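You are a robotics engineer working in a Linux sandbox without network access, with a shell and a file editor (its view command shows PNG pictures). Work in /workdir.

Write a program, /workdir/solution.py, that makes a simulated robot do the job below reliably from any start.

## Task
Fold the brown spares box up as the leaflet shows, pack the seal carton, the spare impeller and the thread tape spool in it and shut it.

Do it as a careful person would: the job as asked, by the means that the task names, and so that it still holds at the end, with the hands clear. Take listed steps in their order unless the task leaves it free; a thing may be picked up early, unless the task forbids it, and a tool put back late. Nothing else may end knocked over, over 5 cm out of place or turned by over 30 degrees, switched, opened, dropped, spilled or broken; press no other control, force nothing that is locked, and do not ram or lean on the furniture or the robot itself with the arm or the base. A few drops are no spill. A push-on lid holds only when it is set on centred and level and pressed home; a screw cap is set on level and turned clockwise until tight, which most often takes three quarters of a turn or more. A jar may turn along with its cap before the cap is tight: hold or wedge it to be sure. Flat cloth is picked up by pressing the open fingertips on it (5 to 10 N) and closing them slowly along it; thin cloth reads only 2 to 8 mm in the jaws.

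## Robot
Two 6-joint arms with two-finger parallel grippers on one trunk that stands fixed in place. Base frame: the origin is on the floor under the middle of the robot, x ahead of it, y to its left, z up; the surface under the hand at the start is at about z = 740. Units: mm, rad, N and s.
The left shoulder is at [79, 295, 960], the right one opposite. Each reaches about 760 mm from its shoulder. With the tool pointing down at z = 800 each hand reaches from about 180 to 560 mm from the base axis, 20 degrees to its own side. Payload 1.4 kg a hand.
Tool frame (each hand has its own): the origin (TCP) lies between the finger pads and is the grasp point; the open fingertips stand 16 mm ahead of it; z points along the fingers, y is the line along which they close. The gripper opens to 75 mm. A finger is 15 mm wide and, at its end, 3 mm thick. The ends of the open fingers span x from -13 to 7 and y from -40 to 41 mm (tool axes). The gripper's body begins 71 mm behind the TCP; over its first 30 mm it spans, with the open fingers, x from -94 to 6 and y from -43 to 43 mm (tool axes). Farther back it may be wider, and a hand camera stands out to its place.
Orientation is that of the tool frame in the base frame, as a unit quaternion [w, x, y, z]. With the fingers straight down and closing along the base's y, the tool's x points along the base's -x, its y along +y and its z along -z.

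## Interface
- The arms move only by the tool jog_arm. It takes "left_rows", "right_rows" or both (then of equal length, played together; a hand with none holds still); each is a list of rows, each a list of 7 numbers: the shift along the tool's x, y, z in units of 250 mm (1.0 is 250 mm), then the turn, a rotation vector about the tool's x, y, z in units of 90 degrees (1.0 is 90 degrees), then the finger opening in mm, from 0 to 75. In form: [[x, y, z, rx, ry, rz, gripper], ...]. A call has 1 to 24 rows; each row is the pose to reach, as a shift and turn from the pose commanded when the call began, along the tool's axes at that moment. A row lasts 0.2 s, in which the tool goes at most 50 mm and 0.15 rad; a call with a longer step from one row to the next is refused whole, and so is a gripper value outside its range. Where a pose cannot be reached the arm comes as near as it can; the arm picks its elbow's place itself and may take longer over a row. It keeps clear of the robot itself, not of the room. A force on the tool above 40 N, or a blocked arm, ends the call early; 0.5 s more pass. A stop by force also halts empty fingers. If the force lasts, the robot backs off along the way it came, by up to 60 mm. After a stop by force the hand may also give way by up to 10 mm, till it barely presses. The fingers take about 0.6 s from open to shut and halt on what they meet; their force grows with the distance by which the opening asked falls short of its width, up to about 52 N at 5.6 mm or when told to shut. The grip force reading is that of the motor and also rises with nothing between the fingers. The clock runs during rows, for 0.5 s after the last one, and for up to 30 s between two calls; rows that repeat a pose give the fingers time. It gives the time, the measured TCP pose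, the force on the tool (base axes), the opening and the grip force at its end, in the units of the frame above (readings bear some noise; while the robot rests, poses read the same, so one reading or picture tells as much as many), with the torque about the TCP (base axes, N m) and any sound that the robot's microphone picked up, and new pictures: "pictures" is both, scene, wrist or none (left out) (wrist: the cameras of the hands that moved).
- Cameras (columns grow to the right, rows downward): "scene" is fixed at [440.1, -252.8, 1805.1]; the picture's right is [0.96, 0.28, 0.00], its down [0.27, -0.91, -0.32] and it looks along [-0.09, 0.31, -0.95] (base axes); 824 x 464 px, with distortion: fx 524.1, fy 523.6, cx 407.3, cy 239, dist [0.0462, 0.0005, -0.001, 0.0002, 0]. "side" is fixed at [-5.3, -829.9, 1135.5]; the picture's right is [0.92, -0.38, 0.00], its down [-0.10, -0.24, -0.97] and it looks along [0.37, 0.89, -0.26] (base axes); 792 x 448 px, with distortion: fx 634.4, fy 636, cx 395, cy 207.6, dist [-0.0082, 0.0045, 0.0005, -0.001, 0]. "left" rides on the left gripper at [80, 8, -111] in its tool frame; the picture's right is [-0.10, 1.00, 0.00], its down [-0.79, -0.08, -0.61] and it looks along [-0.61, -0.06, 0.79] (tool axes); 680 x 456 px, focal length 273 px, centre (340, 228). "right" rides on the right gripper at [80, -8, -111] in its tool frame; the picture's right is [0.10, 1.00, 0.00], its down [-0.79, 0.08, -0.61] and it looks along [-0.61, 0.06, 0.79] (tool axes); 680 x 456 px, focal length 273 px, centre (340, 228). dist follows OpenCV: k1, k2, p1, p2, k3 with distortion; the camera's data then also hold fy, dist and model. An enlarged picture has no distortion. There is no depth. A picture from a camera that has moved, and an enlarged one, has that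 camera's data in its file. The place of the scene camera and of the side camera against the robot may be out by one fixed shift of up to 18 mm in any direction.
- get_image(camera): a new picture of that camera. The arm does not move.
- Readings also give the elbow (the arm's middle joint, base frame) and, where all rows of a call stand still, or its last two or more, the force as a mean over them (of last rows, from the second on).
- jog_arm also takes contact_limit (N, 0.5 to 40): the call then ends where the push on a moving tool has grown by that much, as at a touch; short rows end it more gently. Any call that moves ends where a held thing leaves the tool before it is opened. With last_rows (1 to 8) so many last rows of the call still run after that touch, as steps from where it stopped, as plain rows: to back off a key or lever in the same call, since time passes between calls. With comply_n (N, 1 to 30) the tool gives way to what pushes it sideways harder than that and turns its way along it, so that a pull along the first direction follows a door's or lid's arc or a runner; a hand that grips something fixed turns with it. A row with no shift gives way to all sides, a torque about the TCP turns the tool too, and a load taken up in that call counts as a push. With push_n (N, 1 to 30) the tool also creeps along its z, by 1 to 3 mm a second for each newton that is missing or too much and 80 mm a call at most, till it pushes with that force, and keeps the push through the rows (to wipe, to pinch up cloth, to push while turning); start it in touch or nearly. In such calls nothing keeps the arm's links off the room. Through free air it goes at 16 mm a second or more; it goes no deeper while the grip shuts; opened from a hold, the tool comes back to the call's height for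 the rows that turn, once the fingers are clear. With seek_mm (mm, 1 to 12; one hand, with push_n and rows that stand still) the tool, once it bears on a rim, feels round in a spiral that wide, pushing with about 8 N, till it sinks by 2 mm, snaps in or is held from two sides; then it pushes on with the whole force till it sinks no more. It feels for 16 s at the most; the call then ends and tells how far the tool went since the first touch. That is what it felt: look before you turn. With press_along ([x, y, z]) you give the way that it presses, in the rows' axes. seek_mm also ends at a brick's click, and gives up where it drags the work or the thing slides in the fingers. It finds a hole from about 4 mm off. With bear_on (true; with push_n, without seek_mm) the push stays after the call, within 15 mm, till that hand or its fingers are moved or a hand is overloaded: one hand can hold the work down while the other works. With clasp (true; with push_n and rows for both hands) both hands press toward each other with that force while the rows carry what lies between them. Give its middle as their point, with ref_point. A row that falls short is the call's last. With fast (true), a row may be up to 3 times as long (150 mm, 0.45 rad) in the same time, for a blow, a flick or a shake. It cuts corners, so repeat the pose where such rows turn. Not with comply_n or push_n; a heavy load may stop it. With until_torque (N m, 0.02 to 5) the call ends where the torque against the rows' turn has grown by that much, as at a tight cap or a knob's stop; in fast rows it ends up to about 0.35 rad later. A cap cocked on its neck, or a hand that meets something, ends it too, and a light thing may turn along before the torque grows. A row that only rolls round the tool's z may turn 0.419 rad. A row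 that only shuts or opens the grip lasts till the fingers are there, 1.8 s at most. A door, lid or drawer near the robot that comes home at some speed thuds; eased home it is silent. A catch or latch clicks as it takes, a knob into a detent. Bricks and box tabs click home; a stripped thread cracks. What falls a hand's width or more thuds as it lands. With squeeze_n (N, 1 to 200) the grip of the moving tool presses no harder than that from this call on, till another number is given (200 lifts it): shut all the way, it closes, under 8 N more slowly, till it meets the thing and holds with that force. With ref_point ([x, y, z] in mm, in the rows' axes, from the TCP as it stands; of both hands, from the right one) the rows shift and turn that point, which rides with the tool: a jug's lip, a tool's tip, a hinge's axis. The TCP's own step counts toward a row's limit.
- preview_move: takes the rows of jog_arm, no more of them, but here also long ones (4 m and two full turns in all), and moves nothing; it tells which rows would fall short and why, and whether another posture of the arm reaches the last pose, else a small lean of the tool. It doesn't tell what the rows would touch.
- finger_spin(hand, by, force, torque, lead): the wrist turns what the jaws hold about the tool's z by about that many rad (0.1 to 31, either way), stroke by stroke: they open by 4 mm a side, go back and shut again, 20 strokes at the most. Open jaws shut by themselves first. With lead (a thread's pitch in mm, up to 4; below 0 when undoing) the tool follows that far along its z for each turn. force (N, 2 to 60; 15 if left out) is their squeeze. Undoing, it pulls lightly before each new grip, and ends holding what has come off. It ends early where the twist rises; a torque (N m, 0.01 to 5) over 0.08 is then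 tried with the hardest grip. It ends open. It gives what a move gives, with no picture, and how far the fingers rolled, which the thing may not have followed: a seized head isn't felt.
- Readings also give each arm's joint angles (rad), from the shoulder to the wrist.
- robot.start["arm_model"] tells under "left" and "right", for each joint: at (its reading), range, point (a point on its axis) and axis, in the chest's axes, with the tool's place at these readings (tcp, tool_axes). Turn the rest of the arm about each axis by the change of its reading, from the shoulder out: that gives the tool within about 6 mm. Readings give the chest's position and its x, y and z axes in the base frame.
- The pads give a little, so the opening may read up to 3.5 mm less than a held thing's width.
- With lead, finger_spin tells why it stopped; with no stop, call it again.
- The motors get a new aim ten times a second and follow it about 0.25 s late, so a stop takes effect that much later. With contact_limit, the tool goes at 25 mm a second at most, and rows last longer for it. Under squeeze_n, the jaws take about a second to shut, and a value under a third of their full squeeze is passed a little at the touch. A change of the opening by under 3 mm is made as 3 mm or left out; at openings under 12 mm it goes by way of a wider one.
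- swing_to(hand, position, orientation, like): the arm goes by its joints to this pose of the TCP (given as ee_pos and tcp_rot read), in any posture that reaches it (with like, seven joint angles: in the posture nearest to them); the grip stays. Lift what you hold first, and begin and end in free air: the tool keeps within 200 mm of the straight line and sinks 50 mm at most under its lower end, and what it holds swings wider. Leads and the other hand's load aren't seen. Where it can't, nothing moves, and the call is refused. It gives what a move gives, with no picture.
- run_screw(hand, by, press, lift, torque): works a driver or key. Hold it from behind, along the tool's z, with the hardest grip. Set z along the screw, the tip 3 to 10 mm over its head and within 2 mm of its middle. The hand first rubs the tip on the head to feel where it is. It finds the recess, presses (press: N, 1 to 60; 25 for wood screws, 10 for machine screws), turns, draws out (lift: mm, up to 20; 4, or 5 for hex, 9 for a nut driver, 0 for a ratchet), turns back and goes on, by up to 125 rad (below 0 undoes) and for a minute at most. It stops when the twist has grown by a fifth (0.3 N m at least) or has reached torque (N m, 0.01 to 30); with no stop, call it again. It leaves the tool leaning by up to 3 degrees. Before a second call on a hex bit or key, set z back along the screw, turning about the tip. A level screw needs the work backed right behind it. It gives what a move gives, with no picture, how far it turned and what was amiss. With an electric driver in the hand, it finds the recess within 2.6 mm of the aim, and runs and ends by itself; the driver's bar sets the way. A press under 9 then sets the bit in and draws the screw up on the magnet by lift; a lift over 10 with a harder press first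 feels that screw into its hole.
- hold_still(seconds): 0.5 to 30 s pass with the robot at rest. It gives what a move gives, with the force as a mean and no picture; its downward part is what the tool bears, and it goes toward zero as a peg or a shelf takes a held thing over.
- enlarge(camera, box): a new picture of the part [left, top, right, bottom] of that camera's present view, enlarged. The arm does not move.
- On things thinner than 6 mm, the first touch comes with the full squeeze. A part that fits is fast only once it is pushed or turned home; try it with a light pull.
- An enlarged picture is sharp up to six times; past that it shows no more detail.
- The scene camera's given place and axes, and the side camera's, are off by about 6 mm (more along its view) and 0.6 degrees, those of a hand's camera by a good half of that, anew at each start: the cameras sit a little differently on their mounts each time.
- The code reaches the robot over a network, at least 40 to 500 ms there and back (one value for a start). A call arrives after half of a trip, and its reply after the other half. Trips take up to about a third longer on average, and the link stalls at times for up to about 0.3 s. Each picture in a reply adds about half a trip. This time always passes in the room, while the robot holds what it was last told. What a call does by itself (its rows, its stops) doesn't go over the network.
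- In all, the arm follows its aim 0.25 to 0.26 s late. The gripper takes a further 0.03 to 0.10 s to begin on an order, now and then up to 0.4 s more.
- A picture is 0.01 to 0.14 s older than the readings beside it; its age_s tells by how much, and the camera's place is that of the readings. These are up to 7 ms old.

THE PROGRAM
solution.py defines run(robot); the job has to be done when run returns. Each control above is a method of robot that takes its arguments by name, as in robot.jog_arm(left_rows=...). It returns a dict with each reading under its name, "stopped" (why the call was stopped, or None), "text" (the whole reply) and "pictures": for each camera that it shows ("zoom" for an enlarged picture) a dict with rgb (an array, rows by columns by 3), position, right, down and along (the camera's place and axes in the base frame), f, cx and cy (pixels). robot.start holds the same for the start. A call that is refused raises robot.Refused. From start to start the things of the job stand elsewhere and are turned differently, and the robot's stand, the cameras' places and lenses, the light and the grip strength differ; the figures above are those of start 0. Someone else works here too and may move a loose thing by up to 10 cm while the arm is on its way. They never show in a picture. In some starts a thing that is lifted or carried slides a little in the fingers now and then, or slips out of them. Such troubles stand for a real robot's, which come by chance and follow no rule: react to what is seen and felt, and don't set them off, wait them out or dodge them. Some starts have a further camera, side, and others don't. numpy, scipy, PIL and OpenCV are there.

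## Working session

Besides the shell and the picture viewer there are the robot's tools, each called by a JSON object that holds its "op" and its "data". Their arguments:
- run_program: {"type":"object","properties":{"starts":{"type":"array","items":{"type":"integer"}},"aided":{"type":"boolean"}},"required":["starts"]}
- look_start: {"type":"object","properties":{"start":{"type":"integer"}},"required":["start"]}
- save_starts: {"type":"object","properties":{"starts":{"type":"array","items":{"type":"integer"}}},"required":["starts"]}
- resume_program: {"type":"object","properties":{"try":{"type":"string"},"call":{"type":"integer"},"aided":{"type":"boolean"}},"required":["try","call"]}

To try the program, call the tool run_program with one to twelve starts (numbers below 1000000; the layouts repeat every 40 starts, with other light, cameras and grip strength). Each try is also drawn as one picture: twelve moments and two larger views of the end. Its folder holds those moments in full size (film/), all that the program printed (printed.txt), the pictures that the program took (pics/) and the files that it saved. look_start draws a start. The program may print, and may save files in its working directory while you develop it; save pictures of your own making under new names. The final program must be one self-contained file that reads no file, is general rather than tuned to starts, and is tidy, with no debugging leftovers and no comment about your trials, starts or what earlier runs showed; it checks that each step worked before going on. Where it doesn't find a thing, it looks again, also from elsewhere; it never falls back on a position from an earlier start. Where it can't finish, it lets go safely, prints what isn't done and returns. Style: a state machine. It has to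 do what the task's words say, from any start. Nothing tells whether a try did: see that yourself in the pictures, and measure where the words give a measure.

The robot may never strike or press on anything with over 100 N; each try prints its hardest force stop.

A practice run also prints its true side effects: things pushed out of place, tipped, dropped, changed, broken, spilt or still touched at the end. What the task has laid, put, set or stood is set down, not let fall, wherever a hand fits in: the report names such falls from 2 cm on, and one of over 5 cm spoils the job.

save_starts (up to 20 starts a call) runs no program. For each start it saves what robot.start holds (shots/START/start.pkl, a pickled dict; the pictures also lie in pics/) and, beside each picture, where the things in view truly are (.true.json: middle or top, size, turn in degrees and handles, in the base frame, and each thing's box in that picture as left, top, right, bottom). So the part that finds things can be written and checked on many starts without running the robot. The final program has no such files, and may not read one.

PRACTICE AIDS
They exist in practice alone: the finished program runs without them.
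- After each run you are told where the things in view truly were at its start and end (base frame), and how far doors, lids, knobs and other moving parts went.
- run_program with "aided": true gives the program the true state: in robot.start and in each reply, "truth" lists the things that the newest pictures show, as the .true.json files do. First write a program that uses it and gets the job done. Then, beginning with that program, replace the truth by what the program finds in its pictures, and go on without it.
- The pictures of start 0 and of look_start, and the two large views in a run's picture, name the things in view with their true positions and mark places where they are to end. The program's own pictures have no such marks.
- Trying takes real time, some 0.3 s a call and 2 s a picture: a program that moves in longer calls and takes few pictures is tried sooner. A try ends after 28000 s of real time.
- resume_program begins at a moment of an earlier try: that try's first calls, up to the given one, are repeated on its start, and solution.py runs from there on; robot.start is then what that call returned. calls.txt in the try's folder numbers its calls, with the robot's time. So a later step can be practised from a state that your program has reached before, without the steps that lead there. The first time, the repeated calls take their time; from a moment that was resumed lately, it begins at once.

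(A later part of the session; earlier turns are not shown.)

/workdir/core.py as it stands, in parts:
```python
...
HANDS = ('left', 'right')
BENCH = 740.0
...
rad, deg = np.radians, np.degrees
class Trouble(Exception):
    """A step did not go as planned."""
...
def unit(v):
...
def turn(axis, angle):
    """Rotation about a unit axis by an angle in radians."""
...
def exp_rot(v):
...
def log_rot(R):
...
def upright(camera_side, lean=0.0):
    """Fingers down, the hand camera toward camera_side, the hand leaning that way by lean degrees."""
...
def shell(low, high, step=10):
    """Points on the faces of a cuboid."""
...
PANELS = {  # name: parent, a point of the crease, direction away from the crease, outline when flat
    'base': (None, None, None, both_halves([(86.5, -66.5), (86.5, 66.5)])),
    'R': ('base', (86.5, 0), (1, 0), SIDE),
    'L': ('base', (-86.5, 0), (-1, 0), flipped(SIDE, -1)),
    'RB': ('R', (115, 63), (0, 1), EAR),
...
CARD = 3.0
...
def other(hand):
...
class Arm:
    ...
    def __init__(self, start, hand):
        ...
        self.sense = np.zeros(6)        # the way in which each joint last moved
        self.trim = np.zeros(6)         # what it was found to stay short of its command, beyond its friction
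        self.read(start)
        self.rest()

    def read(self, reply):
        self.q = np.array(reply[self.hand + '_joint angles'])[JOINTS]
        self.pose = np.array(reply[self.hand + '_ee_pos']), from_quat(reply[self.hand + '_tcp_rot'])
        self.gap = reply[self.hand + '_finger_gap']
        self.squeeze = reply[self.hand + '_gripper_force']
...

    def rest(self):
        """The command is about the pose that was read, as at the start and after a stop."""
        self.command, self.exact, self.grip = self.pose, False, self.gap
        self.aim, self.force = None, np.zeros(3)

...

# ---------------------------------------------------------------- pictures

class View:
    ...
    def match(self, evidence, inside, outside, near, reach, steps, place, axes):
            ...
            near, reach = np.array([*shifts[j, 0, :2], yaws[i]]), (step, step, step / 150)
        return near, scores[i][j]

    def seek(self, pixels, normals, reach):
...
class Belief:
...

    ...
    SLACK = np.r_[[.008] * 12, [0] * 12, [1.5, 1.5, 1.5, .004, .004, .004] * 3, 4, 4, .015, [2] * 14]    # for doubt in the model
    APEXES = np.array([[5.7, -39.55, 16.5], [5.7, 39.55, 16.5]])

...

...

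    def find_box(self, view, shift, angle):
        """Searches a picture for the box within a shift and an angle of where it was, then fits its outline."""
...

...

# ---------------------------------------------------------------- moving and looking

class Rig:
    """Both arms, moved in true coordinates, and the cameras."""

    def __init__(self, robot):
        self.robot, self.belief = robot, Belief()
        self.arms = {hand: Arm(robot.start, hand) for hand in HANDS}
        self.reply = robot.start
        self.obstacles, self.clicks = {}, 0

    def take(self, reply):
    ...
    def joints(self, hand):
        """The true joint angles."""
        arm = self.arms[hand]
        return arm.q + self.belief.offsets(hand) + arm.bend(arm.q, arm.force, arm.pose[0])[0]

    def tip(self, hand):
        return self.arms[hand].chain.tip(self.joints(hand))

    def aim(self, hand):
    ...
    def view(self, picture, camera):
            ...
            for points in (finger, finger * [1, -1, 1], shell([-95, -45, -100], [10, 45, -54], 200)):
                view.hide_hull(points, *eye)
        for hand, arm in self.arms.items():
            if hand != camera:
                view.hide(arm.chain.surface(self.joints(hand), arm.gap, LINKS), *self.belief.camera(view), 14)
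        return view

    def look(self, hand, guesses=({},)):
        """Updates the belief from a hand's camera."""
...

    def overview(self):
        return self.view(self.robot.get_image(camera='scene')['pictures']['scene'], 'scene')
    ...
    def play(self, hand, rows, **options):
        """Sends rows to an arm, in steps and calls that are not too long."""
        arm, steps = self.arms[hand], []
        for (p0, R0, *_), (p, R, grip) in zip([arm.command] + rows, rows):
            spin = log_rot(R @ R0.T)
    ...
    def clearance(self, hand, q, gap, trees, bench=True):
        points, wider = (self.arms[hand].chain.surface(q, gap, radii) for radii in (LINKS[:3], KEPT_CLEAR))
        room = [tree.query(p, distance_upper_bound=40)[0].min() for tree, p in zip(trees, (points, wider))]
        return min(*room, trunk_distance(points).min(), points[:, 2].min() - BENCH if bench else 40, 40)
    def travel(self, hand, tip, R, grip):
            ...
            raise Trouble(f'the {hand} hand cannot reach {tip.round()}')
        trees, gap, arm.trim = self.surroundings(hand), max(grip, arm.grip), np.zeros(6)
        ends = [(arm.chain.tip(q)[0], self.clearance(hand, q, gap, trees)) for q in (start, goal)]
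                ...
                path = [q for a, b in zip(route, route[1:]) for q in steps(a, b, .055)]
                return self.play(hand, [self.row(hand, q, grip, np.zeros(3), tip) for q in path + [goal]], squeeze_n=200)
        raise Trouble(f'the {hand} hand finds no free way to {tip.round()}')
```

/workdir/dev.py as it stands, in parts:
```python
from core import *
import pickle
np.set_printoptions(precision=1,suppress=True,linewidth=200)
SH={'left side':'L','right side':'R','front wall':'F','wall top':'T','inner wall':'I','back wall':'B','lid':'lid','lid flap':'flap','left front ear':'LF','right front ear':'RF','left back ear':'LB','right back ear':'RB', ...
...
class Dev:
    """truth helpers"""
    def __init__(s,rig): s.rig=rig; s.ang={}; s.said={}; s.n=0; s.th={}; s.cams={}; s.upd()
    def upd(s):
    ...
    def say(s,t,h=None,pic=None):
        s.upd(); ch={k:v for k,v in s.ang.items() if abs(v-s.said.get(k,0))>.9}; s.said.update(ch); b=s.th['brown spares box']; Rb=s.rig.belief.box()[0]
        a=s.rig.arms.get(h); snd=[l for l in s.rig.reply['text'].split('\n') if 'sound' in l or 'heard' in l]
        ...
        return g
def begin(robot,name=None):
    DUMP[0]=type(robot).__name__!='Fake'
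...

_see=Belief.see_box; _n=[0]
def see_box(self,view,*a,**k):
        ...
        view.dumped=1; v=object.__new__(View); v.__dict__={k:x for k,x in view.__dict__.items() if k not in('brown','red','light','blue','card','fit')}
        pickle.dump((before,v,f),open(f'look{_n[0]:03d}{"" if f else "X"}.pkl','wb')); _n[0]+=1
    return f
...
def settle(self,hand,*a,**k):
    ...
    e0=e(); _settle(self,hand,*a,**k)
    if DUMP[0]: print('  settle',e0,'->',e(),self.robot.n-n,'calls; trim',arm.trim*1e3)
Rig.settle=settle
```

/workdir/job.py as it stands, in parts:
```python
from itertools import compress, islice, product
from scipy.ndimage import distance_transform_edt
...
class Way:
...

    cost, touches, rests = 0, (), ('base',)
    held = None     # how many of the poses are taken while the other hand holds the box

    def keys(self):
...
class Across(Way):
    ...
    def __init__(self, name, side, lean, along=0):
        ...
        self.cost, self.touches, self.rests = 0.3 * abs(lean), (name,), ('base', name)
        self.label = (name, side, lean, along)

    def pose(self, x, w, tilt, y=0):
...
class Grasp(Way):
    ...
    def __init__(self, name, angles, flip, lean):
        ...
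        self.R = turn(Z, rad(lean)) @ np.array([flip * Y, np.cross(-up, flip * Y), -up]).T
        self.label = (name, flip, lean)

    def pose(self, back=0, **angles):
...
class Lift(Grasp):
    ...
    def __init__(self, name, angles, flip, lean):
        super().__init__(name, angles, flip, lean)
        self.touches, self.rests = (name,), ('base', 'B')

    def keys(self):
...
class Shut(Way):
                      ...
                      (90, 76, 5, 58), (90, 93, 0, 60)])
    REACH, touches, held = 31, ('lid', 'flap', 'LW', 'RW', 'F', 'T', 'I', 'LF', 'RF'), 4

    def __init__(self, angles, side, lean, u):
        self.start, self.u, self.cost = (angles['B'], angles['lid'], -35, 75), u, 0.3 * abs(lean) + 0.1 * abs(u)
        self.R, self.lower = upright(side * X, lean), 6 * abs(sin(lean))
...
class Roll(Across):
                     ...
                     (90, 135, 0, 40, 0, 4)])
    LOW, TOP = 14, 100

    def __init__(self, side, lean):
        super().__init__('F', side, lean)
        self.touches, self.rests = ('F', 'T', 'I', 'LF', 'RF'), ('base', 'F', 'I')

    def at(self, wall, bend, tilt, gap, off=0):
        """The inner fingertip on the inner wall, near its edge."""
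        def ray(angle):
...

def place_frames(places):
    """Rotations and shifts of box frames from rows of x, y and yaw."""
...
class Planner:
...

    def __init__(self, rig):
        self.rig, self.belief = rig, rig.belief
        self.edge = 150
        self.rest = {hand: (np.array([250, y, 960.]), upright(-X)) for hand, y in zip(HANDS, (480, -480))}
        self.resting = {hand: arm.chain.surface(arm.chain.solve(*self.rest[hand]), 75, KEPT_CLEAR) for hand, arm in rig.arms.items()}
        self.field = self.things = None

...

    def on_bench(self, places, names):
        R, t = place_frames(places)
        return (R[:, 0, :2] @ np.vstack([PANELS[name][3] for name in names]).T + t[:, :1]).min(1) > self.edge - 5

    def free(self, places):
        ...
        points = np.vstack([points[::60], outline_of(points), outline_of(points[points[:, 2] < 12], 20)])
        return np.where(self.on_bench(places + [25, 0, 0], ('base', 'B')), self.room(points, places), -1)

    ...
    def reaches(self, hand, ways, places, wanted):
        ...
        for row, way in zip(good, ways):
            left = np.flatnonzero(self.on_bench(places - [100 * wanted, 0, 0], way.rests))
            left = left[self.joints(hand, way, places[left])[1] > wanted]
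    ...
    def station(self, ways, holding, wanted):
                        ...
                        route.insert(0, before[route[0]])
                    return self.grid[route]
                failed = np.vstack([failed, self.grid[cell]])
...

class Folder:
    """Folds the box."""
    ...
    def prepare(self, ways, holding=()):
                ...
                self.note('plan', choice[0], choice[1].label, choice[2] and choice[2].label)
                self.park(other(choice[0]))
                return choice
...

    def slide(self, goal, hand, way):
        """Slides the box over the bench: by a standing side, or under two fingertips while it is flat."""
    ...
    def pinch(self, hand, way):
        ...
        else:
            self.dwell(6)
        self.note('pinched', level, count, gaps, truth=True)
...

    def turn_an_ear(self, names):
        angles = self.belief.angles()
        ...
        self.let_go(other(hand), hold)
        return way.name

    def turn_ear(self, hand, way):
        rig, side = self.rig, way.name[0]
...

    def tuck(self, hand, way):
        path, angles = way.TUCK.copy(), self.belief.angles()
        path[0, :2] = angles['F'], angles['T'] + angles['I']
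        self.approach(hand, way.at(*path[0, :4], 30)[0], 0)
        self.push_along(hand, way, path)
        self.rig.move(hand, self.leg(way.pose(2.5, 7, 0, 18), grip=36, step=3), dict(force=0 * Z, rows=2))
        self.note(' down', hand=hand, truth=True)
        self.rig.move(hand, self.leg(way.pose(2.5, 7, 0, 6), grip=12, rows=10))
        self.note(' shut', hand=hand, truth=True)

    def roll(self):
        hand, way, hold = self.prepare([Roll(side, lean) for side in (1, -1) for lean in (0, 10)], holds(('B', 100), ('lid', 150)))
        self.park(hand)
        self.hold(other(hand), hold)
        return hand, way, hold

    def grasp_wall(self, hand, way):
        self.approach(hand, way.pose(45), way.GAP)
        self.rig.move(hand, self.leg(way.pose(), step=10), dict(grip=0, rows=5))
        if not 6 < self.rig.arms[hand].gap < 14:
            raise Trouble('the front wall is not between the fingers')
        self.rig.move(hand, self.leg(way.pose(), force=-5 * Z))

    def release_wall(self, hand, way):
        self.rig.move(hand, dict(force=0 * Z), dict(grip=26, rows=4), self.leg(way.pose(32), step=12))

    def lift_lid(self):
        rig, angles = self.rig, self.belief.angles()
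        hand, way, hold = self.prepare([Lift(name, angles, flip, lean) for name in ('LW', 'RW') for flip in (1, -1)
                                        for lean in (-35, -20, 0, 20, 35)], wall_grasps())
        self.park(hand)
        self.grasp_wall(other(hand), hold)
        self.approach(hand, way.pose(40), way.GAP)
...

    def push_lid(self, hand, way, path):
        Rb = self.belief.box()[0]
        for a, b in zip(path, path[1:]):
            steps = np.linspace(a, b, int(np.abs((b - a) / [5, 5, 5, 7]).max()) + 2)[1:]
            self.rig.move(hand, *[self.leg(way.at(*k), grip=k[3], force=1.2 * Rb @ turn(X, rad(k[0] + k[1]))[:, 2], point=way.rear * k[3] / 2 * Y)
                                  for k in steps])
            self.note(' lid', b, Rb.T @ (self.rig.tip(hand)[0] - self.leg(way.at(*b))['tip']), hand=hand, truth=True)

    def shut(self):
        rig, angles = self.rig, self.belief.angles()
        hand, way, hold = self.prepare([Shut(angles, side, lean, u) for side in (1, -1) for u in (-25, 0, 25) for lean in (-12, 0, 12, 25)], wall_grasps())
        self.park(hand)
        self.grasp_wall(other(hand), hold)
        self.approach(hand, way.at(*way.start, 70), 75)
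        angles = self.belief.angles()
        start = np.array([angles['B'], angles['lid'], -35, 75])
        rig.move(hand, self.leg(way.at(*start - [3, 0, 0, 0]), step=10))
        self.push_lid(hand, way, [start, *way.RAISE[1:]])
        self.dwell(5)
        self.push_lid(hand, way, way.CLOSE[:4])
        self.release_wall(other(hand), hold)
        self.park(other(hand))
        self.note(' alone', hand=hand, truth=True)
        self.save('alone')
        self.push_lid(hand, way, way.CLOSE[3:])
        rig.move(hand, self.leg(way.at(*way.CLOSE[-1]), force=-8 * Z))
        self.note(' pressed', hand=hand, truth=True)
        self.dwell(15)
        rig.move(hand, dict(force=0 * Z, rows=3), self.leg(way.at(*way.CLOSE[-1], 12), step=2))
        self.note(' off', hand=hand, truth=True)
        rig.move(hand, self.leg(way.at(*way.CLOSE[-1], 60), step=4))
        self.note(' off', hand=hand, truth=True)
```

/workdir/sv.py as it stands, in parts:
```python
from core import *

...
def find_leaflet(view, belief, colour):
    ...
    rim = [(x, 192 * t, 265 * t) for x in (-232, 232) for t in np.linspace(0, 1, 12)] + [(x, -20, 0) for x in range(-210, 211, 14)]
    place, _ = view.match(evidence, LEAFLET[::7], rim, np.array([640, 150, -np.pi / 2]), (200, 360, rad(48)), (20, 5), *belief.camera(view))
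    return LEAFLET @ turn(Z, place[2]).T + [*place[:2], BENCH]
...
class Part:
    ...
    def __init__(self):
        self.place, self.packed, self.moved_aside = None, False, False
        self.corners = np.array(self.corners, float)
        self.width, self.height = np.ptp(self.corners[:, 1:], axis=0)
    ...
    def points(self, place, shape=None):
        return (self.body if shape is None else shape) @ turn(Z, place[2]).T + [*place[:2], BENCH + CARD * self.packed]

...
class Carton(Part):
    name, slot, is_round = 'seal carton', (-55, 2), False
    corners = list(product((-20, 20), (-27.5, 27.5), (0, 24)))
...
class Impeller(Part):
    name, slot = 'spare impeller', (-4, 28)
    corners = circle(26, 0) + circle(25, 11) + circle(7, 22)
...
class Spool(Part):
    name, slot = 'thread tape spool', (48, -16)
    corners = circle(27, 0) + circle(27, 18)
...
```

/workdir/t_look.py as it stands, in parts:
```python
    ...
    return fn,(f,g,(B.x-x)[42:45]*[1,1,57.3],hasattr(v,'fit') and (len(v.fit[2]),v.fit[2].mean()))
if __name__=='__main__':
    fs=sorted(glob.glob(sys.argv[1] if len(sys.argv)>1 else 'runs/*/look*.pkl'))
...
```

```bash
cd /workdir; cp job.py job_v1.py; cp core.py core_v1.py; python - <<'E'
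c=open('core.py').read()
def rep(a,b,n=1):
    global c
    assert c.count(a)>=1,a
    c=c.replace(a,b)
rep("""        self.trim = np.zeros(6)         # what it was found to stay short of its command, beyond its friction
""","""        self.trim = np.zeros(6)         # what it was found to stay short of its command, beyond its friction
        self.load = None                # points on the part that it carries, in the tool frame
""")
rep("""        self.command, self.exact, self.grip = self.pose, False, self.gap
""","""        self.command, self.exact, self.grip = self.pose, False, self.gap if self.load is None else 0
""")
rep("""class Rig:
    \"\"\"Both arms, moved in true coordinates, and the cameras.\"\"\"

""","""class Rig:
    \"\"\"Both arms, moved in true coordinates, and the cameras.\"\"\"

    REST = {'left': (np.array([250, 450, 960.]), upright(-X)), 'right': (np.array([250, -480, 960.]), upright(-X))}
    PART_SQUEEZE = 20

""")
rep("self.obstacles, self.clicks = {}, 0\n","self.obstacles, self.clicks, self.last_moved = {}, 0, HANDS[0]\n")
rep("""                view.hide_hull(points, *eye)
""","""                view.hide_hull(points, *eye)
            if arm.load is not None:
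                view.hide_hull(arm.load, *eye)
""")
i=c.index("    def look(self, hand"); j=c.index("    def overview(self)")
c=c[:i]+'''    def glance(self, hand):
        """A picture from a hand's camera."""
        view = self.view(self.robot.get_image(camera=hand)['pictures'][hand], hand)
        if self.arms[hand].gap > 74:
            self.belief.see_fingers(view)
        self.belief.renew(Belief.PLAY[hand], 0, [.002, .003, .003, .004, .004, .004])
        return view

'''+c[j:]
rep("""        arm, steps = self.arms[hand], []
        for (p0""","""        arm, steps, self.last_moved = self.arms[hand], [], hand
        for (p0""")
rep("""        points, wider = (self.arms[hand].chain.surface(q, gap, radii) for radii in (LINKS[:3], KEPT_CLEAR))
""","""        arm = self.arms[hand]
        points, wider = (arm.chain.surface(q, gap, radii) for radii in (LINKS[:3], KEPT_CLEAR))
        if arm.load is not None:
            p, R = arm.chain.links(q)[:2]
            points = np.vstack([points, arm.load @ R.T + p])
""")
rep("max(grip, arm.grip), np.zeros(6)","max(grip, arm.gap), np.zeros(6)")
rep("""                return self.play(hand, [self.row(hand, q, grip, np.zeros(3), tip) for q in path + [goal]], squeeze_n=200)
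        raise Trouble(f'the {hand} hand finds no free way to {tip.round()}')
""","""                return self.play(hand, [self.row(hand, q, grip, np.zeros(3), tip) for q in path + [goal]],
                                 squeeze_n=200 if arm.load is None else self.PART_SQUEEZE)
        raise Trouble(f'the {hand} hand finds no free way to {tip.round()}')

    def park(self, hand):
        tip, R = self.REST[hand]
        if np.linalg.norm(self.tip(hand)[0] - tip) > 40:
            self.travel(hand, tip, R, 75)

    def dwell(self, seconds):
        self.take(self.robot.hold_still(seconds=seconds))

    def back_off(self, hand):
        \"\"\"Sets down what a hand carries, lets go and draws the fingers out.\"\"\"
        arm = self.arms[hand]
        if arm.load is not None and arm.gap > 15:
            with suppress(Trouble):
                self.move(hand, dict(tip=self.tip(hand)[0] * [1, 1, 0] + (BENCH + 5) * Z, step=5), contact_limit=8)
        arm.load, arm.aim = None, None
        tip, R = self.tip(hand)
        if tip[2] > BENCH + 200:
            return
        with suppress(Trouble):
            self.move(hand, dict(force=0 * Z, rows=2), dict(grip=min(arm.gap + (26 if arm.gap < 36 else 10), 75), rows=4), squeeze_n=200)
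        for way in (-R[:, 2], unit(Z - R[:, 2]), Z):
            if arm.chain.solve(tip + 60 * way, R) is not None:
                with suppress(Trouble):
                    return self.move(hand, dict(tip=tip + 60 * way, step=8))
""")
# belief: wider search, exhaustive explain, creases may creep
i=c.index("    def find_box(self"); j=c.index("# ---------------------------------------------------------------- moving and looking")
c=c[:i]+'''    def find_box(self, view, reach=(112, 112, rad(38)), steps=(14, 3)):
        """Searches a picture for the box within reach of where it was, then fits its outline."""
        (Rb, tb), (place, axes), poses = self.box(), self.camera(view), panel_poses(self.angles())
        eye, ground = Rb.T @ (place - tb), np.insert(np.moveaxis(np.mgrid[-220:221:11., -260:361:11.], 0, -1), 2, 0, -1)
        covered = (first_hit(poses, eye, ground.reshape(-1, 3) - eye) >= 0).reshape(ground.shape[:2])
        outside = ground[(cv2.dilate(covered.astype('u1'), np.ones((3, 3))) > 0) & ~covered]
        inside = panel_points(self.angles())
        best = view.match(view.card, inside[::len(inside) // 170], outside, self.x[self.BOX], reach, steps, place, axes)
        before = self.x.copy(), self.P.copy()
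        self.renew(self.BOX, best, [8, 8, rad(2.5)])
        found = self.see_box(view)
        if not found:
            self.x, self.P = before
        return found

    def explain(self, view, guesses=({},), enough=.94):
        """Takes that guess of crease angles with which the box best suits a picture; searches for the box if need be."""
        before, best = (self.x, self.P + np.diag(self.CREEP ** 2)), (0, self.x, self.P)
        for search, guess in product((False, True), guesses):
            if best[0] > (.86 if search else enough):
                break
            self.x, self.P = before[0].copy(), before[1].copy()
            self.expect(**guess)
            found = self.find_box(view) if search else self.see_box(view)
            if found > best[0] + .02:
                best = found, self.x, self.P
        _, self.x, self.P = best
        return best[0]


'''+c[j:]
rep("        return near, scores[i][j]\n","        return near\n")
rep("    APEXES = ","    CREEP = np.r_[[0] * 45, [.5] * 14]\n    APEXES = ")
open('core.py','w').write(c)

s=open('sv.py').read()
s=s.replace("place, _ = view.match","place = view.match")
s=s.replace("name, slot, is_round = 'seal carton', (-55, 2), False","name, slot, is_round = 'seal carton', (-56, 2), False").replace("(-4, 28)","(-5, 28)").replace("(48, -16)","(49, -16)")
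s=s.replace("""        self.place, self.packed, self.moved_aside = None, False, False
""","""        self.place, self.moved_aside = None, False
        self.spot = None        # its place in the box frame, once it is packed
""")
s=s.replace("BENCH + CARD * self.packed]","BENCH + CARD * (self.spot is not None)]")
s+='''

class Scout:
    """Finds the bench and what is on it."""

    def __init__(self, rig):
        self.rig, self.belief = rig, rig.belief
        self.bench, self.parts = None, [Impeller(), Carton(), Spool()]

    def survey(self):
        for hand in HANDS:
            self.rig.park(hand)
        view = self.rig.overview()
        self.belief.x[Belief.BOX] = 440, 100, 0
        if not self.belief.find_box(view, (220, 360, np.pi), (20, 8, 3)):
            raise Trouble('the blank is not to be seen')
        self.map_bench(view)
        for hand in HANDS:      # the hands' cameras also tell how the scene camera is off
            self.inspect_box(hand)
            self.rig.park(hand)
        self.belief.see_box(view)
        self.map_bench(view)
        for part in self.parts:
            self.locate(part)

    def map_bench(self, view):
        colour = bench_colour(view, self.belief)
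        leaflet = self.rig.obstacles['leaflet'] = find_leaflet(view, self.belief, colour)
        view.hide(leaflet[::3], *self.belief.camera(view), 20)
        self.bench = find_bench(view, self.belief, colour)
        walls = shell([*self.bench[0] - 20, BENCH], [*self.bench[1] + 10, BENCH + 360], 14)
        self.rig.obstacles['walls'] = walls[(walls[:, :2] > self.bench[1] + 9).any(1)]
        self.spot_parts(view)

    def spot_parts(self, view):
        """Notes the places of those parts that a picture shows, and gives these parts."""
        camera, (R, t), seen = self.belief.camera(view), self.belief.box(), []
        view.hide(self.rig.obstacles['leaflet'][::3], *camera, 12)
        for part in self.parts:
            place = part.find(view, camera, self.bench)
            if place is None:
                continue
            if part.place is not None:      # of the yaws that look alike, the nearest
                place[2] = part.place[2] + (not part.is_round) * ((place[2] - part.place[2] + np.pi / 2) % np.pi - np.pi / 2)
            spot = np.array([*(place[:2] - t[:2]) @ R[:2, :2], place[2] - self.belief.x[Belief.BOX][2]])
            packed = self.belief.angles()['F'] > 80 and (abs(spot[:2]) < (80, 60)).all()
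            if not (packed and part.spot is not None and np.linalg.norm(spot[:2] - part.spot[:2]) < 12):
                self.put_down(part, place, spot if packed else None)
            seen.append(part)
        return seen

    def put_down(self, part, place, spot=None):
        """Notes where a part lies: on the bench, in the box, or, with no place, nowhere that is known."""
        part.place, part.spot = place, spot
        self.rig.obstacles.pop(part.name, None)
        if place is not None and spot is None:
            self.rig.obstacles[part.name] = part.points(place)

    def viewpoints(self, hand, target):
        """Takes a hand to one pose after the other from which its camera sees a point of the bench."""
        chain = self.rig.arms[hand].chain
        self.rig.park(other(hand))
        for swerve, back, up in ((0, 130, 130), (40, 130, 150), (-40, 130, 150), (0, 220, 200), (0, 60, 230)):
            away = (chain.foot - target) * [1, 1, 0]
            back, away = max(back, np.linalg.norm(away) - 430), turn(Z, rad(swerve)) @ unit(away)
            tip, R = (target + back * away) * [1, 1, 0] + (BENCH + up) * Z, upright(away, np.clip((back - 130) / 8, 0, 20))
            q = chain.solve(tip, R, .05)
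            if q is not None and self.rig.clearance(hand, q, 75, self.rig.surroundings(hand)) > 30:
                self.rig.travel(hand, tip, R, 75)
                yield self.rig.glance(hand)

    def nearer_hand(self, point):
        return min(HANDS, key=lambda hand: np.linalg.norm(self.rig.arms[hand].chain.foot - point))

    def inspect_box(self, hand, guesses=({},)):
        R, t = self.belief.box()
        return any(self.belief.explain(view, guesses, 1) > .8 for view in self.viewpoints(hand, t + 30 * R[:, 1]))

    def locate(self, part):
        """Searches the bench and the box for a part whose place is not known."""
        if part.place is not None:
            return
        for hand in HANDS:
            self.rig.park(hand)
        if part in self.spot_parts(self.rig.overview()):
            return
        targets = [self.belief.box()[1]] + [np.array([*self.bench[0] + (x, y), BENCH]) for y in (160, 420, 700, 980) for x in (130, 380)]
        for count, target in product((1, 3), targets):
            if any(part in self.spot_parts(view) for view in islice(self.viewpoints(self.nearer_hand(target), target), count)):
                return
        raise Trouble(f'the {part.name} is not to be seen')
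'''
s=s.replace("from core import *","from itertools import islice\nfrom core import *")
open('sv.py','w').write(s)

c=open('job.py').read()
rep("""    cost, touches, rests = 0, (), ('base',)
    held = None     # how many of the poses are taken while the other hand holds the box
""","""    cost, hands, touches, rests = 0, HANDS, (), ('base',)
    held = None     # how many of the poses are taken while the other hand holds the box
    outcomes = ()   # crease angles that it may leave behind when it goes wrong
""")
rep("""        self.label = (name, side, lean, along)
""","""        self.outcomes = [{name: angle} for angle in (0, 20, 42, 65, 88)]
        self.label = (name, side, lean, along)
""")
rep("""        self.label = (name, flip, lean)
""","""        self.outcomes = [{name: angle} for angle in (-10, 20, 55, 87)]
        self.label = (name, flip, lean)
""")
rep("""        self.touches, self.rests = (name,), ('base', 'B')
""","""        self.touches, self.rests, self.outcomes = (name,), ('base', 'B'), [{'B': angle} for angle in (0, 22, 45)]
""")
rep("""    REACH, touches, held = 31, ('lid', 'flap', 'LW', 'RW', 'F', 'T', 'I', 'LF', 'RF'), 4
""","""    REACH, touches, held = 31, ('lid', 'flap', 'LW', 'RW', 'F', 'T', 'I', 'LF', 'RF'), 4
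    SHUT = dict(B=88, lid=94, flap=86)
    outcomes = [dict(B=wall, lid=lid, flap=72) for wall, lid in ((22, 0), (50, 0), (55, 20), (60, 45), (84, 62))] + [SHUT]
""")
rep("""    LOW, TOP = 14, 100
""","""    LOW, TOP, LOCKED = 14, 100, dict(F=89.6, T=81, I=98.4)
""")
rep("""        self.touches, self.rests = ('F', 'T', 'I', 'LF', 'RF'), ('base', 'F', 'I')
""","""        self.touches, self.rests = ('F', 'T', 'I', 'LF', 'RF'), ('base', 'F', 'I')
        self.outcomes = [dict(zip('FTI', angles)) for angles in (
            (0, 0, 20), (25, 2, 22), (50, 2, 22), (28, 55, 12), (50, 55, 30), (58, 55, 65), (58, 10, 80))] + [self.LOCKED]
""")
rep("def place_frames(places):",'''class Take:
    """The jaws round a part; the direction of the hand's camera is in the part's frame."""

    def __init__(self, direction, lean):
        self.direction, self.lean = direction, lean
        self.tip, self.R = (3.5 + 6 * abs(sin(lean))) * Z, upright(heading(direction), lean)

    def pose(self, place, up=0):
        return self.tip + [*place[:2], BENCH + up], turn(Z, place[2]) @ self.R


class Put(Way):
    """A part is lowered into the box, as near to its slot as the walls and the other parts let it and the fingers."""

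    WALLS = np.array([(-85, -58), (85, 61.5)])
    FLOOR = np.array([(-81, -53), (81, 61.5)])      # what the wings and the flap leave free
    ABOVE, touches = 70, ('L', 'R', 'F', 'T', 'I', 'LF', 'RF', 'LB', 'RB')

    def __init__(self, part, direction, lean, hands, others):
        self.take, self.hands, self.gap = Take(direction, lean), hands, part.width + 8
        fingers = (hand_points(self.gap) - TIP * Z) @ self.take.R.T + self.take.tip + CARD * Z
        fingers = fingers[fingers[:, 2] < 61]
        low = np.maximum(self.WALLS[0] - fingers[:, :2].min(0), self.FLOOR[0] - part.body[:, :2].min(0)) + 3.5
        high = np.minimum(self.WALLS[1] - fingers[:, :2].max(0), self.FLOOR[1] - part.body[:, :2].max(0)) - 3.5
        spots = np.insert(np.clip(np.mgrid[-6:7:2, -12:13:6].reshape(2, -1).T + part.slot, low, high), 2, 0, axis=1)
        moving = np.vstack([fingers[fingers[:, 2] < 34], part.body[part.body[:, 2] == 0] + 2 * CARD * Z])
        room = np.minimum(others.query(spots[:, None] + moving, distance_upper_bound=9)[0].min(1), 8)
        costs = np.abs(spots[:, :2] - part.slot) @ [1.5, .3] + 4 * (8 - room)
        best = np.argmin(costs)
        self.spot, self.cost = spots[best], costs[best] + .1 * abs(lean)
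        self.fits = (low <= high).all() and room[best] > 2.5 and abs(self.spot[0] - part.slot[0]) < 7
        self.label = (part.name, direction, lean, self.spot[:2], round(room[best], 1))

    def pose(self, up=0):
        return self.take.pose(self.spot, CARD + up - BENCH)

    def keys(self):
        return [(self.pose(self.ABOVE), self.gap), (self.pose(), self.gap)]


def place_frames(places):''')
# planner
rep("""    def __init__(self, rig):
        self.rig, self.belief = rig, rig.belief
        self.edge = 150
        self.rest = {hand: (np.array([250, y, 960.]), upright(-X)) for hand, y in zip(HANDS, (480, -480))}
        self.resting = {hand: arm.chain.surface(arm.chain.solve(*self.rest[hand]), 75, KEPT_CLEAR) for hand, arm in rig.arms.items()}
""","""    def __init__(self, rig, scout):
        self.rig, self.belief, self.scout = rig, rig.belief, scout
        self.resting = {hand: arm.chain.surface(arm.chain.solve(*rig.REST[hand]), 75, KEPT_CLEAR) for hand, arm in rig.arms.items()}
""")
rep("""    def on_bench(self, places, names):
        R, t = place_frames(places)
        return (R[:, 0, :2] @ np.vstack([PANELS[name][3] for name in names]).T + t[:, :1]).min(1) > self.edge - 5
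""","""    def on_bench(self, places, names, margin):
        R, t = place_frames(places)
        corners = R[:, :2, :2] @ np.vstack([PANELS[name][3] for name in names]).T + t[:, :2, None]
        return (corners.min(2) > self.scout.bench[0] + margin).all(1)
""")
rep("self.on_bench(places + [25, 0, 0], ('base', 'B'))","self.on_bench(places, ('base', 'B'), -30)")
rep("left = np.flatnonzero(self.on_bench(places - [100 * wanted, 0, 0], way.rests))","left = np.flatnonzero(self.on_bench(places, way.rests, 100 * wanted - 5) & (hand in way.hands))")
# folder
i=c.index("class Folder:"); j=c.index("    def slide(self, goal")
c=c[:i]+'''class Carrier:
    """Picks the parts up from the bench and sets them down on it."""

    ABOVE = 55

    def __init__(self, rig, scout, planner):
        self.rig, self.scout, self.planner = rig, scout, planner

    def note(self, *args, **options):
        pass

    def trees(self, hand, part):
        """All that a hand has to keep clear of while it handles a part."""
        R, t = self.rig.belief.box()
        things = [points for name, points in self.rig.obstacles.items() if name != part.name]
        return cKDTree(np.vstack([panel_points(self.rig.belief.angles()) @ R.T + t, *things])), cKDTree(self.planner.resting[other(hand)])

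    def worth(self, hand, poses, gap, trees):
        """How easily a hand gets to these poses; 0 if it does not."""
        q, slack = self.rig.arms[hand].chain.inverse(*map(np.array, zip(*poses)), self.rig.belief.offsets(hand))
        room = slack.min() > .03 and min(self.rig.clearance(hand, k, gap, trees, False) for k in q)
        return (min(100 * slack.min(), 25) + 1.5 * min(room, 20)) * (room > 6)

    def takes(self, hand, part, place, leans, trees, crosswise=False):
        """The ways in which a hand can take a part at a place, the best first."""
        takes = [Take(direction, lean) for lean in leans for direction in range(0, 360, 15 if part.is_round else 90 if crosswise else 180)]
        worth = [self.worth(hand, [take.pose(place), take.pose(place, self.ABOVE)], 75, trees) for take in takes]
        order = np.argsort([.3 * abs(take.lean) - w for take, w in zip(takes, worth)])
        return [takes[i] for i in order if worth[i]]

    def confirm(self, hand, part):
        """Looks from the hand whether the part still lies where it was."""
        before = part.place
        if part not in self.scout.spot_parts(self.rig.glance(hand)):
            self.scout.put_down(part, None)
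            raise Trouble(f'the {part.name} is not where it was')
        if np.linalg.norm((part.place - before) * [1, 1, 50]) > 25:
            raise Trouble(f'the {part.name} has been moved')

    def pick(self, hand, part, take):
        rig, arm = self.rig, self.rig.arms[hand]
        rig.park(other(hand))
        rig.travel(hand, *take.pose(part.place, self.ABOVE), 75)
        self.confirm(hand, part)
        place = part.place
        tip, R = take.pose(place)
        rig.move(hand, dict(tip=tip + 32 * Z, R=R), dict(tip=tip + 1 * Z, step=8))
        rig.settle(hand, 1.5)
        rig.move(hand, dict(grip=0, rows=7), squeeze_n=rig.PART_SQUEEZE)
        self.note(' picked', part.name, place[:2], take.direction, take.lean, hand=hand, truth=True)
        self.scout.put_down(part, None)
        if not -9 < arm.gap - np.ptp(part.corners @ heading(take.direction + 90)) < 4:
            raise Trouble(f'the {part.name} is not between the fingers')
        arm.load = (part.points(place) - tip) @ R + TIP * Z
        rig.move(hand, dict(tip=tip + 34 * Z, step=10))
        self.still_holds(hand, part)

    def still_holds(self, hand, part):
        if self.rig.arms[hand].gap < 25:
            raise Trouble(f'the {part.name} has slipped out of the fingers')

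    def release(self, hand, gap, up):
        arm = self.rig.arms[hand]
        arm.grip, arm.load = arm.gap, None
        self.rig.move(hand, dict(grip=gap), dict(rows=3), squeeze_n=200)
        self.rig.move(hand, dict(tip=self.rig.tip(hand)[0] + up * Z, step=10))

    def set_down(self, hand, part, take, place):
        self.rig.travel(hand, *take.pose(place, 34), 0)
        self.still_holds(hand, part)
        self.rig.move(hand, dict(tip=take.pose(place, 8)[0], step=10), dict(tip=take.pose(place, -1)[0], step=3))
        self.release(hand, 75, self.ABOVE)
        self.scout.put_down(part, place)
        self.confirm(hand, part)

    def move_aside(self, part):
        """Lays a part far to the right, where it is out of the way and handy to pack; False if no hand can take it."""
        (x0, y0), (x1, y1) = self.scout.bench
        spots = np.mgrid[y0 + 60:y1 - 60:25, x0 + 55:x1 - 55:25].reshape(2, -1).T[:, ::-1]
        for hand in HANDS[::-1]:
            trees, foot = self.trees(hand, part), self.rig.arms[hand].chain.foot
            takes = self.takes(hand, part, part.place, (-25, -12, 0, 15, 25, 35, 44), trees, True)
            for spot in spots[trees[0].query(np.insert(spots, 2, BENCH, axis=1))[0] > 75] if takes else ():
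                for take, swerve in product(takes[:4], (0, 45, -45, 90, -90)):
                    place = np.array([*spot, np.arctan2(*(foot[:2] - spot)[::-1]) + rad(swerve - take.direction)])
                    if all(self.worth(hand, [t.pose(place), t.pose(place, self.ABOVE)], 75, trees) > 42
                           for t in (take, Take(take.direction * part.is_round, 15))):
                        self.note('aside', hand, part.name, place[:2])
                        self.pick(hand, part, take)
                        self.set_down(hand, part, take, place)
                        return True
        return False

    def pull(self, part):
        """Draws a part that lies too far off nearer under the shut fingertips."""
        rig, hand = self.rig, self.scout.nearer_hand(part.points(part.place).mean(0))
        trees, home = self.trees(hand, part), unit([*rig.arms[hand].chain.foot[:2] - part.place[:2], 0])

        def poses(R):
            tip = np.array([*part.place[:2], BENCH + part.height]) + (15 if part.height < 20 else 4) * home
            return [(tip + 35 * Z + 20 * home, R), (tip, R), (tip + 80 * home, R), (tip + 80 * home + 50 * Z, R)]

        turns = [upright(home, lean) @ turn(Z, rad(roll)) for lean in (48, 54, 60) for roll in (-90, -65, 65, 90)]
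        worth = [self.worth(hand, poses(R), 0, trees) for R in turns]
        if not max(worth):
            raise Trouble(f'the {part.name} is out of reach')
        R = turns[np.argmax(worth)]
        rig.park(other(hand))
        rig.travel(hand, *poses(R)[0], 75)
        self.confirm(hand, part)
        _, on, nearer, off = (tip for tip, _ in poses(R))
        rig.move(hand, dict(tip=on + 14 * Z, grip=0, rows=5))
        rig.settle(hand, 2)
        rig.move(hand, dict(tip=on - 1.5 * Z, step=3), dict(force=-4 * Z, rows=2), dict(tip=nearer, force=1.5 * home - 4 * Z, step=6),
                 dict(force=0 * Z, rows=2), dict(tip=off, step=10), dict(grip=75, rows=3))
        self.note(' pulled', part.name, hand=hand, truth=True)
        self.scout.put_down(part, None)
        self.scout.spot_parts(rig.glance(hand))

    def clear_away(self):
        """Moves aside that part which lies most in the way; False if there is none left."""
        loose = [part for part in self.scout.parts if part.place is not None and part.spot is None and not part.moved_aside]
        for part in sorted(loose, key=lambda part: np.linalg.norm(part.place[:2] - (400, 50))):
            part.moved_aside = True
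            if self.move_aside(part):
                return True
        return False


class Folder:
    """The steps that are done on the box."""

    def __init__(self, rig, scout):
        self.rig, self.belief, self.scout, self.planner = rig, rig.belief, scout, Planner(rig, scout)
        self.carrier = Carrier(rig, scout, self.planner)
        self.outcomes = ()

    def note(self, *args, **options):
        pass

    def leg(self, pose, **options):
        R, t = self.belief.box()
        return dict(tip=R @ pose[0] + t, R=R @ pose[1], **options)

    def approach(self, hand, pose, grip):
        """Goes to a pose by the box and looks at it from there."""
        self.rig.travel(hand, **self.leg(pose), grip=grip)
        before = self.belief.x[Belief.BOX].copy()
        self.check(hand)
        if np.linalg.norm(self.planner.change(before, self.belief.x[Belief.BOX]) * Planner.LEVER) > 22:
            raise Trouble('the box has been moved')

    def check(self, hand, guesses=({},)):
        found = self.belief.explain(self.rig.glance(hand), guesses)
        if not found:
            raise Trouble('the box does not look as expected')
        return found

    def has_card(self, hand):
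        return 1 < self.rig.arms[hand].gap < 5

    def prepare(self, ways, holding=()):
        """Chooses how to do a step, having first slid the box to where it can be done."""
        planner, self.outcomes = self.planner, ()
        ways, holding = planner.clear_of_box(ways), planner.clear_of_box(holding)
        if not ways:
            raise Trouble('the box leaves the hand no room')
        planner.pair(ways, holding)
        for count in range(10):
            self.scout.spot_parts(self.rig.overview())
            planner.map_room()
            choice = planner.at(self.belief.x[Belief.BOX], ways, holding, .07 if count else .12)
            if choice:
                self.note('plan', choice[0], choice[1].label, choice[2] and choice[2].label)
                self.rig.park(other(choice[0]))
                self.outcomes = choice[1].outcomes
                return choice
            route = planner.station(ways, holding, .22) or planner.station(ways, holding, .14)
            if not route and self.carrier.clear_away():
                continue
            route = route or planner.station(ways, holding, .09)
            if not route:
                break
            self.slide(*planner.carrier(route))
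        raise Trouble('there is no place at which the hands reach the box')

'''+c[j:]
rep("return self.grid[route]","return list(self.grid[route])")
rep("self.park(","self.rig.park("); rep("self.dwell(","self.rig.dwell(")
i=c.index("    def turn_an_ear"); j=c.index("    def turn_ear(")
c=c[:i]+'''    def lift_inner_wall(self):
        hand, way, _ = self.prepare([Pinch('I', side, lean) for side in (1, -1) for lean in (-12, 0, 12, 25, 35)])
        self.lift_edge(hand, way)

'''+c[i:j].replace("        return way.name\n","")+c[j:]
i=c.index("    def tuck(self"); j=c.index("    def grasp_wall")
c=c[:i]+'''    def tuck(self, hand, way):
        """Rolls the inner wall over and squeezes it against the front wall until its tabs click into their slots."""
        rig, path, angles = self.rig, way.TUCK.copy(), self.belief.angles()
        path = path[max(np.searchsorted(path[:, 0], min(angles['F'], 70) + 8) - 1, 0):]
        path[0, :2], path[0, 4:] = (angles['F'], angles['T'] + angles['I']), 0
        self.approach(hand, way.at(*path[0, :4], 30)[0], path[0, 3])
        clicks = rig.clicks
        self.push_along(hand, way, path)
        rig.move(hand, self.leg(way.pose(2.5, 7, 0, 18), grip=36, step=3), dict(force=0 * Z, rows=2))
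        self.note(' down', hand=hand, truth=True)
        for gap in (12, 8, 4):
            rig.move(hand, self.leg(way.pose(2.5, 7, 0, max(gap, 8) / 2), grip=gap, rows=10 if gap > 8 else 4))
            self.note(' clamp', gap, hand=hand, truth=True)
            if rig.clicks > clicks + 1:
                break
        locked = rig.clicks > clicks
        rig.move(hand, self.leg(way.pose(-3.5, 9, 0), grip=40 if locked else 75, rows=5), self.leg(way.pose(-3.5, 80, 0), step=10), dict(grip=75, rows=2))
        self.measure(hand, 1 if locked else 8, way.outcomes[-4:], **way.LOCKED)

    def roll(self):
        hand, way, hold = self.prepare([Roll(side, lean) for side in (1, -1) for lean in (0, 10)], holds(('B', 100), ('lid', 150)))
        self.rig.park(hand)
        self.hold(other(hand), hold)
        if self.belief.angles()['T'] < 35 and self.belief.angles()['F'] < 40:
            self.raise_wall(hand, way)
        if self.belief.angles()['T'] < 35 and self.belief.angles()['F'] > 35:
            self.break_top(hand, way)
        if self.belief.angles()['T'] > 35:
            self.tuck(hand, way)
        self.let_go(other(hand), hold)

'''+c[j:]
i=c.index("    def push_lid(self")
c=c[:i]+'''    def push_lid(self, hand, way, path):
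        """Gives how far the fingertips end from where they should, in the box frame."""
        Rb = self.belief.box()[0]
        for a, b in zip(path, path[1:]):
            steps = np.linspace(a, b, int(np.abs(np.subtract(b, a) / [5, 5, 5, 7]).max()) + 2)[1:]
            self.rig.move(hand, *[self.leg(way.at(*k), grip=k[3], force=1.2 * Rb @ turn(X, rad(k[0] + k[1]))[:, 2], point=way.rear * k[3] / 2 * Y)
                                  for k in steps])
            self.note(' lid', b, Rb.T @ (self.rig.tip(hand)[0] - self.leg(way.at(*b))['tip']), hand=hand, truth=True)
        return Rb.T @ (self.rig.tip(hand)[0] - self.leg(way.at(*path[-1]))['tip'])

    def push_lid_upright(self):
        """One hand holds the front wall while the other pushes the back wall and the lid up against the ears."""
        rig, angles = self.rig, self.belief.angles()
        hand, way, hold = self.prepare([Shut(angles, side, lean, u) for side in (1, -1) for u in (-25, 0, 25) for lean in (-12, 0, 12, 25)], wall_grasps())
        rig.park(hand)
        self.grasp_wall(other(hand), hold)
        self.approach(hand, way.at(*way.start, 70), 75)
        angles = self.belief.angles()
        start = np.array([angles['B'], angles['lid'], -35, 75])
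        rig.move(hand, self.leg(way.at(*start - [3, 0, 0, 0]), step=10))
        self.push_lid(hand, way, [start, *way.RAISE[1:]])
        rig.dwell(5)
        return hand, way, hold

    def raise_back_wall(self):
        hand, way, hold = self.push_lid_upright()
        rest = (44, 0, -35, 75)
        self.push_lid(hand, way, [*way.RAISE[:0:-1], rest])
        self.rig.move(hand, self.leg(way.at(*rest, 70), force=0 * Z, step=10))
        self.release_wall(other(hand), hold)
        self.measure(hand, B=48, lid=0)

    def pack(self, part):
        rig, scout, carrier = self.rig, self.scout, self.carrier

        def takes(hand, lean):
            return carrier.takes(hand, part, part.place, [lean], carrier.trees(hand, part))

        others = cKDTree(np.vstack([[0, 0, 1e3]] + [p.points(p.spot) - BENCH * Z for p in scout.parts if p.spot is not None]))
        hands = {lean: [hand for hand in HANDS if takes(hand, lean)] for lean in (0, 15, 24)}
        ways = [Put(part, direction, lean, hands[lean], others) for lean in hands if hands[lean]
                for direction in range(0, 360, 15 if part.is_round else 180)]
        ways = [way for way in ways if way.fits]
        if not ways:
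            return carrier.move_aside(part) or carrier.pull(part)
        hand, way, _ = self.prepare(ways)
        place, take = part.place, next(iter(takes(hand, way.take.lean)), None)
        if take is None:
            return None
        carrier.pick(hand, part, take)
        try:
            self.approach(hand, way.pose(way.ABOVE), 0)
        except Trouble:
            carrier.set_down(hand, part, take, place)
            raise
        carrier.still_holds(hand, part)
        rig.move(hand, self.leg(way.pose(way.ABOVE - 6)), self.leg(way.pose(30), step=8))
        rig.settle(hand)
        rig.move(hand, self.leg(way.pose(8), step=6), self.leg(way.pose(-1), step=3))
        self.note(' put', way.spot, hand=hand, truth=True)
        carrier.release(hand, way.gap, way.ABOVE)
        rig.move(hand, dict(grip=75, rows=2))
        part.spot = way.spot + 99
        if part not in scout.spot_parts(rig.glance(hand)):
            scout.put_down(part, None)
        self.note(' packed', part.spot)

    def shut(self):
        rig = self.rig
        hand, way, hold = self.push_lid_upright()
        self.push_lid(hand, way, way.CLOSE[:4])
        self.release_wall(other(hand), hold)
        rig.park(other(hand))
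        if self.push_lid(hand, way, way.CLOSE[3:6])[2] > 6:
            self.push_lid(hand, way, way.CLOSE[5:2:-1])
            raise Trouble('the flap does not go in')
        if self.push_lid(hand, way, way.CLOSE[5:])[2] > 8:
            raise Trouble('the lid does not go down')
        rig.move(hand, self.leg(way.at(*way.CLOSE[-1]), force=-8 * Z))
        rig.dwell(15)
        rig.move(hand, dict(force=0 * Z, rows=3), self.leg(way.at(*way.CLOSE[-1], 12), step=2), self.leg(way.at(*way.CLOSE[-1], 70), grip=75, step=6))
        self.measure(hand, 3, way.outcomes[-2:-1], **way.SHUT)


# ---------------------------------------------------------------- the state machine

class State(Enum):
    SURVEY = 'finding the blank and the parts'
    SIDES = 'standing the sides up'
    BACK_EARS = 'turning the back ears in'
    FRONT_EARS = 'turning the front ears in'
    FRONT_WALL = 'rolling the front wall over the ears'
    WINGS = 'folding the wings and the flap'
    BACK_WALL = 'raising the back wall'
    PACK = 'packing the parts'
    SHUT = 'shutting the lid'
    RECOVER = 'letting go and looking anew'
    DONE = 'done'


class Job:
    """Each state checks whether its step is done and passes on, or else has a go at it and stays."""

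    GOES = 14       # in any one state

    def __init__(self, robot):
        self.rig = Rig(robot)
        self.belief, self.scout = self.rig.belief, Scout(self.rig)
        self.folder = Folder(self.rig, self.scout)
        self.state = self.interrupted = State.SURVEY
        self.goes = Counter()

    def run(self):
        while self.state is not State.DONE:
            self.goes[self.state] += 1
            if self.goes[self.state] > self.GOES * (2 if self.state is State.RECOVER else 1):
                return self.give_up()
            try:
                self.state = getattr(self, self.state.name.lower())()
            except (Trouble, self.rig.robot.Refused) as trouble:
                print(f'While {self.state.value}: {trouble}.')
                if self.state is not State.RECOVER:
                    self.interrupted = self.state
                self.state = State.RECOVER
        print('The box is folded, packed and shut.')

    def short_of(self, **angles):
        return [name for name, angle in angles.items() if self.belief.angles()[name] < angle]

    def survey(self):
        self.scout.survey()
        return State.SIDES

    def sides(self):
        names = self.short_of(L=83, R=83)
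        if not names:
            return State.BACK_EARS
        self.folder.stand(names)
        return State.SIDES

    def back_ears(self):
        names = self.short_of(LB=76, RB=76)
        if not names:
            return State.FRONT_EARS
        self.folder.turn_an_ear(names)
        return State.BACK_EARS

    def front_ears(self):
        names = self.short_of(LF=76, RF=76)
        if not names:
            return State.FRONT_WALL
        if len(names) == 2 and self.short_of(I=14):     # later the ears would be in the hand's way
            self.folder.lift_inner_wall()
        else:
            self.folder.turn_an_ear(names)
        return State.FRONT_EARS

    def front_wall(self):
        if not self.short_of(F=84, T=70, I=85):
            self.belief.expect(.5, **Roll.LOCKED, L=89.7, R=89.7, LF=89.6, RF=89.6)
            return State.WINGS
        self.folder.roll()
        return State.FRONT_WALL

    def wings(self):
        names = self.short_of(LW=82, RW=82, flap=62)
        if not names:
            return State.BACK_WALL
        self.folder.stand(names)
        return State.WINGS
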